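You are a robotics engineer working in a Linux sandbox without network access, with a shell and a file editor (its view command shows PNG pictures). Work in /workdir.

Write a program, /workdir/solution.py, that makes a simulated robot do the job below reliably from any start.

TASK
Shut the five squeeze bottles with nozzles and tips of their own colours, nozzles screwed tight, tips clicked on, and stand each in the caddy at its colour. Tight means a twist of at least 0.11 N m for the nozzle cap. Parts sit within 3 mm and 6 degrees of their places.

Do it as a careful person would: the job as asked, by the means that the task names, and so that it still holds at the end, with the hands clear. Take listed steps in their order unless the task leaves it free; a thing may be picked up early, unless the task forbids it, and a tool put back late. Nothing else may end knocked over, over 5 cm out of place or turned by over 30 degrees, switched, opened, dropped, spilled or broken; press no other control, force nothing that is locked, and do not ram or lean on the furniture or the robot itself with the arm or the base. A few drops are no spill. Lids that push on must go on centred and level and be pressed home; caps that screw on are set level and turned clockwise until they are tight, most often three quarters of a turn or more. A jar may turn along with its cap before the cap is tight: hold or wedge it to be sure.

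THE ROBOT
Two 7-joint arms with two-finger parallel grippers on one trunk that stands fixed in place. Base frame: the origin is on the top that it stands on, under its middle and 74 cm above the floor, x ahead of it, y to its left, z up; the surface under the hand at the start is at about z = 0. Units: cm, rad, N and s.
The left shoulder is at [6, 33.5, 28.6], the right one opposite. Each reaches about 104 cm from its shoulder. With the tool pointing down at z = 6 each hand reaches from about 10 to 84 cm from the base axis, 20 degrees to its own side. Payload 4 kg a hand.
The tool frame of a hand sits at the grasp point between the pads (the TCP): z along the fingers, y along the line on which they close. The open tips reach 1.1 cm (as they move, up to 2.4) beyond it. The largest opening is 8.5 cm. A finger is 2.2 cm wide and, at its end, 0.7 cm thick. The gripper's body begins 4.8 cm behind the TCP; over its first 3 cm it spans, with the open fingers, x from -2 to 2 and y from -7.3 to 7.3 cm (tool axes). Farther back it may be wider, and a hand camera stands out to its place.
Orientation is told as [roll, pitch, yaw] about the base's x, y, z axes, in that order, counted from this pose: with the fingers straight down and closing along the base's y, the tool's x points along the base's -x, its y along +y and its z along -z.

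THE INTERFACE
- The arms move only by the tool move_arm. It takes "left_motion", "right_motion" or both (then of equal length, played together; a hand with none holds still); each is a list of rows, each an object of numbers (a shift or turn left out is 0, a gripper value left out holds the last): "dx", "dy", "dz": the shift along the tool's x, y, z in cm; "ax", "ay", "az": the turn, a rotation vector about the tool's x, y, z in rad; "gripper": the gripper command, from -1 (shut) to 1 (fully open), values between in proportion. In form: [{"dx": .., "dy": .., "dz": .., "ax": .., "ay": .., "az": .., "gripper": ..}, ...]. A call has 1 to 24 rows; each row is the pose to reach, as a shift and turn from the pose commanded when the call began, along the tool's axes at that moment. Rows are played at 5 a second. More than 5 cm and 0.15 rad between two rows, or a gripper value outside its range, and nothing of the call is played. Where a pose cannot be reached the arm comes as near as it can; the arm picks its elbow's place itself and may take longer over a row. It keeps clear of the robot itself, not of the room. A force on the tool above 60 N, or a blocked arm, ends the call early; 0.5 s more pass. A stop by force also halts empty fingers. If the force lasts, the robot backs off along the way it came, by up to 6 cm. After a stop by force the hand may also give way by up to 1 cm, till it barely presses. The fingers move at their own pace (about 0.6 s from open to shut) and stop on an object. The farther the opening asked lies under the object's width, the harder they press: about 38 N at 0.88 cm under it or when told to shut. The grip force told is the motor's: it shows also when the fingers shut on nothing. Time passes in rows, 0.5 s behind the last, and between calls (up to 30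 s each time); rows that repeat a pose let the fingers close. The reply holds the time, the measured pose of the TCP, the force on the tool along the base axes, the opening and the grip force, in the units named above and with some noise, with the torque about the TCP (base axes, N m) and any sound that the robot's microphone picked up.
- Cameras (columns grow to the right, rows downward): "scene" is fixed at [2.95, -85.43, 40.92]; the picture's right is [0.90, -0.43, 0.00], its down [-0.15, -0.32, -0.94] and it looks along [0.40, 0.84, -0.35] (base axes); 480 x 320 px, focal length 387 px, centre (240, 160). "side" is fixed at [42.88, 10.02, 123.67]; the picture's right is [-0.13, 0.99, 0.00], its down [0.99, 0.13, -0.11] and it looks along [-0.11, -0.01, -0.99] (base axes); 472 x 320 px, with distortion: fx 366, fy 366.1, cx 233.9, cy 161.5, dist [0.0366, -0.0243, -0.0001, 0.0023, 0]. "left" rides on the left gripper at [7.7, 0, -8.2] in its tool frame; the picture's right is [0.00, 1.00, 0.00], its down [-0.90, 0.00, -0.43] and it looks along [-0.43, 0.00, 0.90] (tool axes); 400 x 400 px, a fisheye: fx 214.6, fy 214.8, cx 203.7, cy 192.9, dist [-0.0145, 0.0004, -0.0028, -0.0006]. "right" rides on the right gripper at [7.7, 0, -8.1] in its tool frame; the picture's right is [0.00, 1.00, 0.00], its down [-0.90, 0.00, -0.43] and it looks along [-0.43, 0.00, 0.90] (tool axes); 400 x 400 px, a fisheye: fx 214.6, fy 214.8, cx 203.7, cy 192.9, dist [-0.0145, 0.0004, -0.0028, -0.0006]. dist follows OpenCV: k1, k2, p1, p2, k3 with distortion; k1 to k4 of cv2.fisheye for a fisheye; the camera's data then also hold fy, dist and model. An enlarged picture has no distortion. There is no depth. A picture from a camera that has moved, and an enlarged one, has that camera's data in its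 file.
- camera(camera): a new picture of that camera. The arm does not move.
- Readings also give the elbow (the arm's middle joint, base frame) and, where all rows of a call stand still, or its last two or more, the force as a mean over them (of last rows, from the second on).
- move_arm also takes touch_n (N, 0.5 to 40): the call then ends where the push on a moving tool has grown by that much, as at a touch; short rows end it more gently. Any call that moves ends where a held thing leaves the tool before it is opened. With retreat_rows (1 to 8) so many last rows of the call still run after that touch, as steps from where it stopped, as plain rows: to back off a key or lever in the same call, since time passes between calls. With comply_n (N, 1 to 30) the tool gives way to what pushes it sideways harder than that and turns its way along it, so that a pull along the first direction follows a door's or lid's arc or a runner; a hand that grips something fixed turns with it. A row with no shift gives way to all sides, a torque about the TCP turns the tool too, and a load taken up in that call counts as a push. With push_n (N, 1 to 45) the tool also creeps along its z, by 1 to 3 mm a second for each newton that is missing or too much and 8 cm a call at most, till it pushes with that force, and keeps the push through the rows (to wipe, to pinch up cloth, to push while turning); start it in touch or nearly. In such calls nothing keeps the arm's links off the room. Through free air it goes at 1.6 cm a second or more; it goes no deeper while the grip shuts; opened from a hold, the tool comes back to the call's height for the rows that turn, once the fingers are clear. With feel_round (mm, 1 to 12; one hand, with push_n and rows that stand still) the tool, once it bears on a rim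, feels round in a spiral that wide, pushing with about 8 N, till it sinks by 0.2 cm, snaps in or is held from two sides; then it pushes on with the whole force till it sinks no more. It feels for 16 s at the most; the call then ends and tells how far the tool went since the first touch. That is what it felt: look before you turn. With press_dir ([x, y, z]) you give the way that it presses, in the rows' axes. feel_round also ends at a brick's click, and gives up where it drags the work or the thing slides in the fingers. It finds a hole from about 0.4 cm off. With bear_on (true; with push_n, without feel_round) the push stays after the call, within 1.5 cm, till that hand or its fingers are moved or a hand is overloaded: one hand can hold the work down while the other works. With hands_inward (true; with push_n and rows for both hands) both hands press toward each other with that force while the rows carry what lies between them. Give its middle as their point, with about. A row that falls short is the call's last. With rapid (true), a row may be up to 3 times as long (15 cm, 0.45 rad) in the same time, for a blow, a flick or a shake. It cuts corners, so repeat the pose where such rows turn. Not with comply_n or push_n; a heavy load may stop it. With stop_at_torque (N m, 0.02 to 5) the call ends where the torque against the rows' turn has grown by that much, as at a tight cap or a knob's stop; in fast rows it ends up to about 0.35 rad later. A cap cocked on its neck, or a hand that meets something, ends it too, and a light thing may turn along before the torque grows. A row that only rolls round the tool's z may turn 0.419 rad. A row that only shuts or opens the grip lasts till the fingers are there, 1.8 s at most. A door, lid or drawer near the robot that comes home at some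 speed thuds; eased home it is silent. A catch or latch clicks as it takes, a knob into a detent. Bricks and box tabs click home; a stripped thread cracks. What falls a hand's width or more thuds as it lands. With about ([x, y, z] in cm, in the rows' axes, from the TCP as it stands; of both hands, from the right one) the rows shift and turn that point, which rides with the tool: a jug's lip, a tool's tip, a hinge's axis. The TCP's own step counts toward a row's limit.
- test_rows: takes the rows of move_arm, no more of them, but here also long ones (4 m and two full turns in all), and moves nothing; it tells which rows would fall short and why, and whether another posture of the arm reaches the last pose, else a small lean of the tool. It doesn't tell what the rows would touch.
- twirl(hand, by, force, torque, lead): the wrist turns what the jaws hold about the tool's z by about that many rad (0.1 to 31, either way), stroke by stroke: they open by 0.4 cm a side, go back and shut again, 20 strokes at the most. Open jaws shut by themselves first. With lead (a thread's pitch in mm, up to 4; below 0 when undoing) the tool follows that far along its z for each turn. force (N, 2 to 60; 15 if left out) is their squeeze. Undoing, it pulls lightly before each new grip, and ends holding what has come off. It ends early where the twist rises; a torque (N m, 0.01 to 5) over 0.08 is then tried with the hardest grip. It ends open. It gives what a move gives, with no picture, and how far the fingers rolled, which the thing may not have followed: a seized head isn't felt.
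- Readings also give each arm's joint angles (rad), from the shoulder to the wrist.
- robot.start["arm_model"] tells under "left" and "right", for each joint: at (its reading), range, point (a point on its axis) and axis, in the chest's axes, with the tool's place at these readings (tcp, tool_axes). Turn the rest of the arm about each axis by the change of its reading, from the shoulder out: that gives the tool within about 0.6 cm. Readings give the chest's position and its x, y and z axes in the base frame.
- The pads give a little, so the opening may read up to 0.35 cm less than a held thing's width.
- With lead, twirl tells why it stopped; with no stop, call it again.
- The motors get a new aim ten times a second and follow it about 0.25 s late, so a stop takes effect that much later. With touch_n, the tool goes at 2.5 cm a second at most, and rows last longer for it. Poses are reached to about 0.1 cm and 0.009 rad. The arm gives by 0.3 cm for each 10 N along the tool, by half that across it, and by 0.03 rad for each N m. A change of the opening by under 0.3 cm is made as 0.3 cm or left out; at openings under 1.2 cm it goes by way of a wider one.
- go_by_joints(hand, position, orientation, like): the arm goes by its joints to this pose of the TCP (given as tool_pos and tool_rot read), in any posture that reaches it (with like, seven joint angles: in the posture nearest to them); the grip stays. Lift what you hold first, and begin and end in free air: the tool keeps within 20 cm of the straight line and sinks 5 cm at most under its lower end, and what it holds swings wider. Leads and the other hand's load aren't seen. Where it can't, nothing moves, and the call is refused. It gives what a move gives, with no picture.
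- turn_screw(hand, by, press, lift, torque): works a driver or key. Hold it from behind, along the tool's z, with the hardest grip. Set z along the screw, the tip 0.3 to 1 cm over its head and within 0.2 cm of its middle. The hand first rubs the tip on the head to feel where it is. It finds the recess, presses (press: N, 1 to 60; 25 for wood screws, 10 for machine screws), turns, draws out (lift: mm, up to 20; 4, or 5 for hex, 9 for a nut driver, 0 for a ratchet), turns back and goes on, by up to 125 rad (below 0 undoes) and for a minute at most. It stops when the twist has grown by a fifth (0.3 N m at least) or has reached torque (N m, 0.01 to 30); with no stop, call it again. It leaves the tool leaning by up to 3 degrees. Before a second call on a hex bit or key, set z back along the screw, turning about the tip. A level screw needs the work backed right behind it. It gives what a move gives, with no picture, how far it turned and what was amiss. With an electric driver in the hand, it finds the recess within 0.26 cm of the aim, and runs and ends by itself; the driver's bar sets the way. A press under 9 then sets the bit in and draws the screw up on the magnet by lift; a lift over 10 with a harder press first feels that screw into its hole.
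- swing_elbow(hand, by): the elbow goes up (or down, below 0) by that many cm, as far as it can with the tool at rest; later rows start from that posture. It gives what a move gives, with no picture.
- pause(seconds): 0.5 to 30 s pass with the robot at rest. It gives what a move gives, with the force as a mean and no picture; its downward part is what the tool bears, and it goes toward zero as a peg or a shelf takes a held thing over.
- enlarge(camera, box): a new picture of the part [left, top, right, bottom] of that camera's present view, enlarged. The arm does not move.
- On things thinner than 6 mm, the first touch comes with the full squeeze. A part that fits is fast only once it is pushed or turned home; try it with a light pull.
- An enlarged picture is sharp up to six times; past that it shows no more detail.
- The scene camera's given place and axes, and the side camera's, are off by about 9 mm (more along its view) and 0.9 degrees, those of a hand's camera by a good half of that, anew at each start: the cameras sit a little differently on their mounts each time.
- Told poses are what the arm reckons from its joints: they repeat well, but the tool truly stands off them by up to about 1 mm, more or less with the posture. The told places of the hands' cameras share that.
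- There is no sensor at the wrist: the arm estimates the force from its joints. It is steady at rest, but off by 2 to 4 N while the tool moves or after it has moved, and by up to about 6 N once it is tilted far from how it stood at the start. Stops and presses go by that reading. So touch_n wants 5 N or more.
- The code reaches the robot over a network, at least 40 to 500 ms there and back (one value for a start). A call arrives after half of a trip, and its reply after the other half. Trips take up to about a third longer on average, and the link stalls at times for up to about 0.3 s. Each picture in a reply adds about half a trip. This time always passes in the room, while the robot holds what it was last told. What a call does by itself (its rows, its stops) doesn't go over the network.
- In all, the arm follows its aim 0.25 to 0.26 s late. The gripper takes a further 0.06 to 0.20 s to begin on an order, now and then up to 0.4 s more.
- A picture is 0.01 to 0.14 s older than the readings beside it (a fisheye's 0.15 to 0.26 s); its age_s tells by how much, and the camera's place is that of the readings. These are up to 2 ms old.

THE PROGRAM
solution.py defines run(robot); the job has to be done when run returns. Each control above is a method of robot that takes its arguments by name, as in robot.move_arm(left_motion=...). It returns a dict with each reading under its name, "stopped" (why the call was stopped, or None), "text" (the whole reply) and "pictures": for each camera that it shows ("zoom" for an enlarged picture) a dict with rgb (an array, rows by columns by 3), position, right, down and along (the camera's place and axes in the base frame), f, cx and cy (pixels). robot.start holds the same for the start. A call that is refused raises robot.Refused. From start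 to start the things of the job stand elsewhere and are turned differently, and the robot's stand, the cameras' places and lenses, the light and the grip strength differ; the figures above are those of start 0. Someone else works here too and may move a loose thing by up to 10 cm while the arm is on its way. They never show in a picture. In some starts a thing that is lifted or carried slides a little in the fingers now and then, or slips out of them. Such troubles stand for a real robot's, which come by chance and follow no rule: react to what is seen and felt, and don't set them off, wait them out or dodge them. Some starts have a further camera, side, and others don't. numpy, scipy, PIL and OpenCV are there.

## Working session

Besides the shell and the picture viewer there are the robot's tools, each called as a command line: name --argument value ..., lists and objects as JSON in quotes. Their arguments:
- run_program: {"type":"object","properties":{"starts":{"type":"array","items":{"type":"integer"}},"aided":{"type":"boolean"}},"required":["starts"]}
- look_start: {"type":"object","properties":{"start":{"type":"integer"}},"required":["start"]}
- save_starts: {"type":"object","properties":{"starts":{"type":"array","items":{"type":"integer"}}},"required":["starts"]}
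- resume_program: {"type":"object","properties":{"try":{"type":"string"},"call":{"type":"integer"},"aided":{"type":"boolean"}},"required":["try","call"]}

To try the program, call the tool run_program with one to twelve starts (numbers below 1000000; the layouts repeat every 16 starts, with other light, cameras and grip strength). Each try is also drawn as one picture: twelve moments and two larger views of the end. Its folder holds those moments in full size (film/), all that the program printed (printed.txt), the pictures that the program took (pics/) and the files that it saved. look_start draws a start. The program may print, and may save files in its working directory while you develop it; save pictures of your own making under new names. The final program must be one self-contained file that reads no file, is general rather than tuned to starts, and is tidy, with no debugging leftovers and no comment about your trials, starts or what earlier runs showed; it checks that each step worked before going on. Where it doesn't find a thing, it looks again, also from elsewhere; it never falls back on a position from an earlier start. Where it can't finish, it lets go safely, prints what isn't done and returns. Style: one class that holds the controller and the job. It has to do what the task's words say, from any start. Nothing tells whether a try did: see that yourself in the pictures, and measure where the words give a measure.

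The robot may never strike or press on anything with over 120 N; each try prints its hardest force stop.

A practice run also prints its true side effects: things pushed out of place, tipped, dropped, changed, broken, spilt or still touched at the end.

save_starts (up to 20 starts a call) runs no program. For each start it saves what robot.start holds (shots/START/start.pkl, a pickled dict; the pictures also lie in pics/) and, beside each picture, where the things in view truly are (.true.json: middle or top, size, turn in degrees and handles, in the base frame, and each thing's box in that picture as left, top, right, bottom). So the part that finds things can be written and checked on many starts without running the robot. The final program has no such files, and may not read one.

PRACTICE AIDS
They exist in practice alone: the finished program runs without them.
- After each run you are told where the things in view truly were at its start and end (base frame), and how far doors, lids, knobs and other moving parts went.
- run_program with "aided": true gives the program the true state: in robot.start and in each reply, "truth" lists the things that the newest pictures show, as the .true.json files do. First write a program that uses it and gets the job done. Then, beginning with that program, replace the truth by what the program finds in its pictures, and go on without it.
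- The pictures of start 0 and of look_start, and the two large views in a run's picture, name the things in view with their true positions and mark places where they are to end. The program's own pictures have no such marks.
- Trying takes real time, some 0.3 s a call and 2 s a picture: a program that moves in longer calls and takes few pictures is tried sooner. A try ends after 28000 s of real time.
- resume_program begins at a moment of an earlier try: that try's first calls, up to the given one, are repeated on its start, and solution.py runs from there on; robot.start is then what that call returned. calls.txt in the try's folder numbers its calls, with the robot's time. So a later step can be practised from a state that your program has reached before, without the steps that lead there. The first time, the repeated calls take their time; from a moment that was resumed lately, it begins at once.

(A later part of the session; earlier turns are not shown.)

View /workdir/v/a.png

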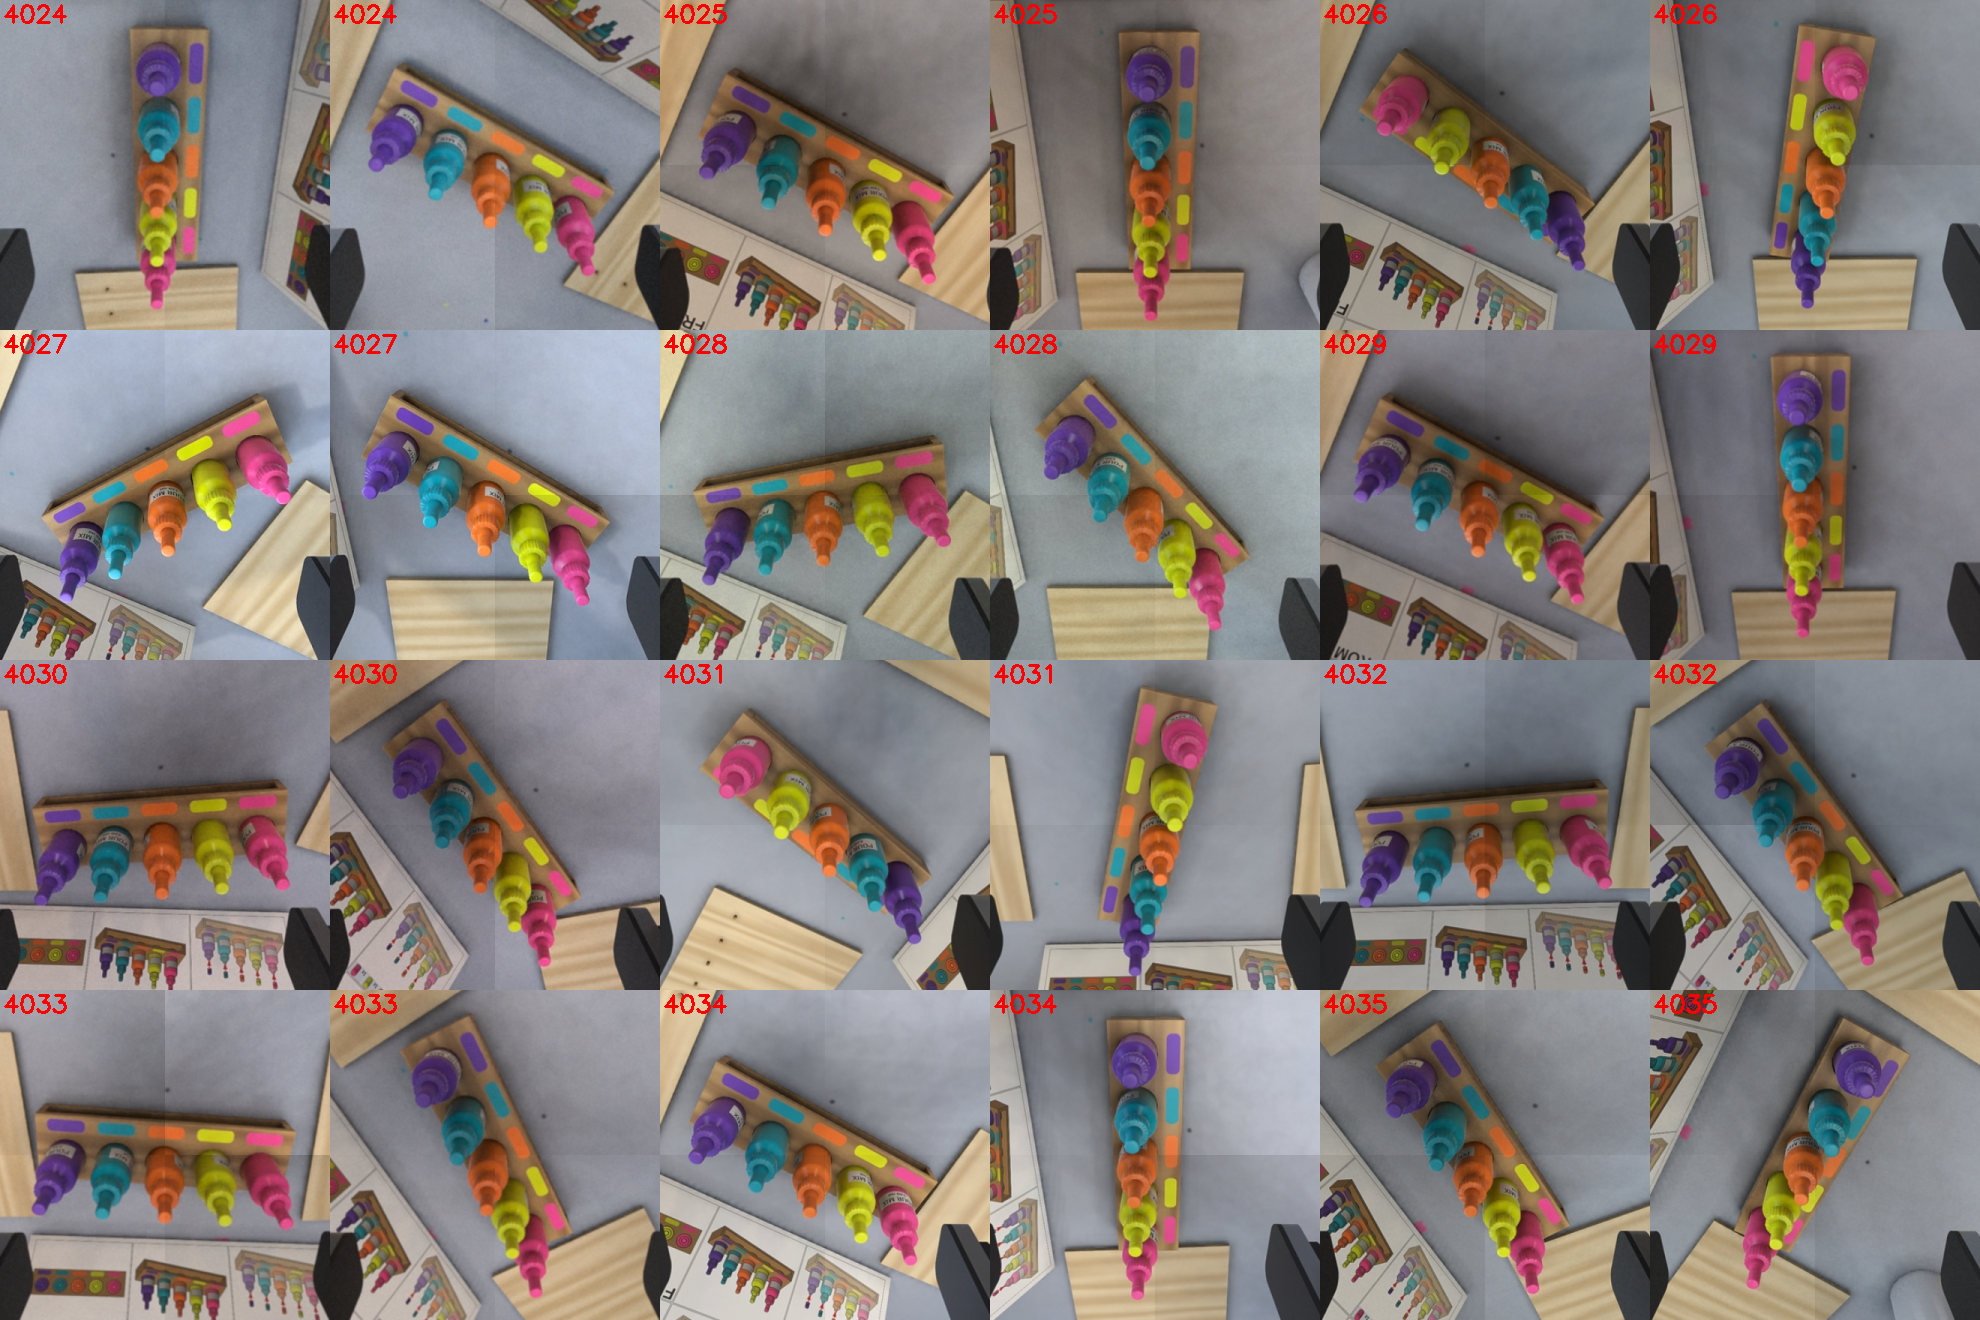

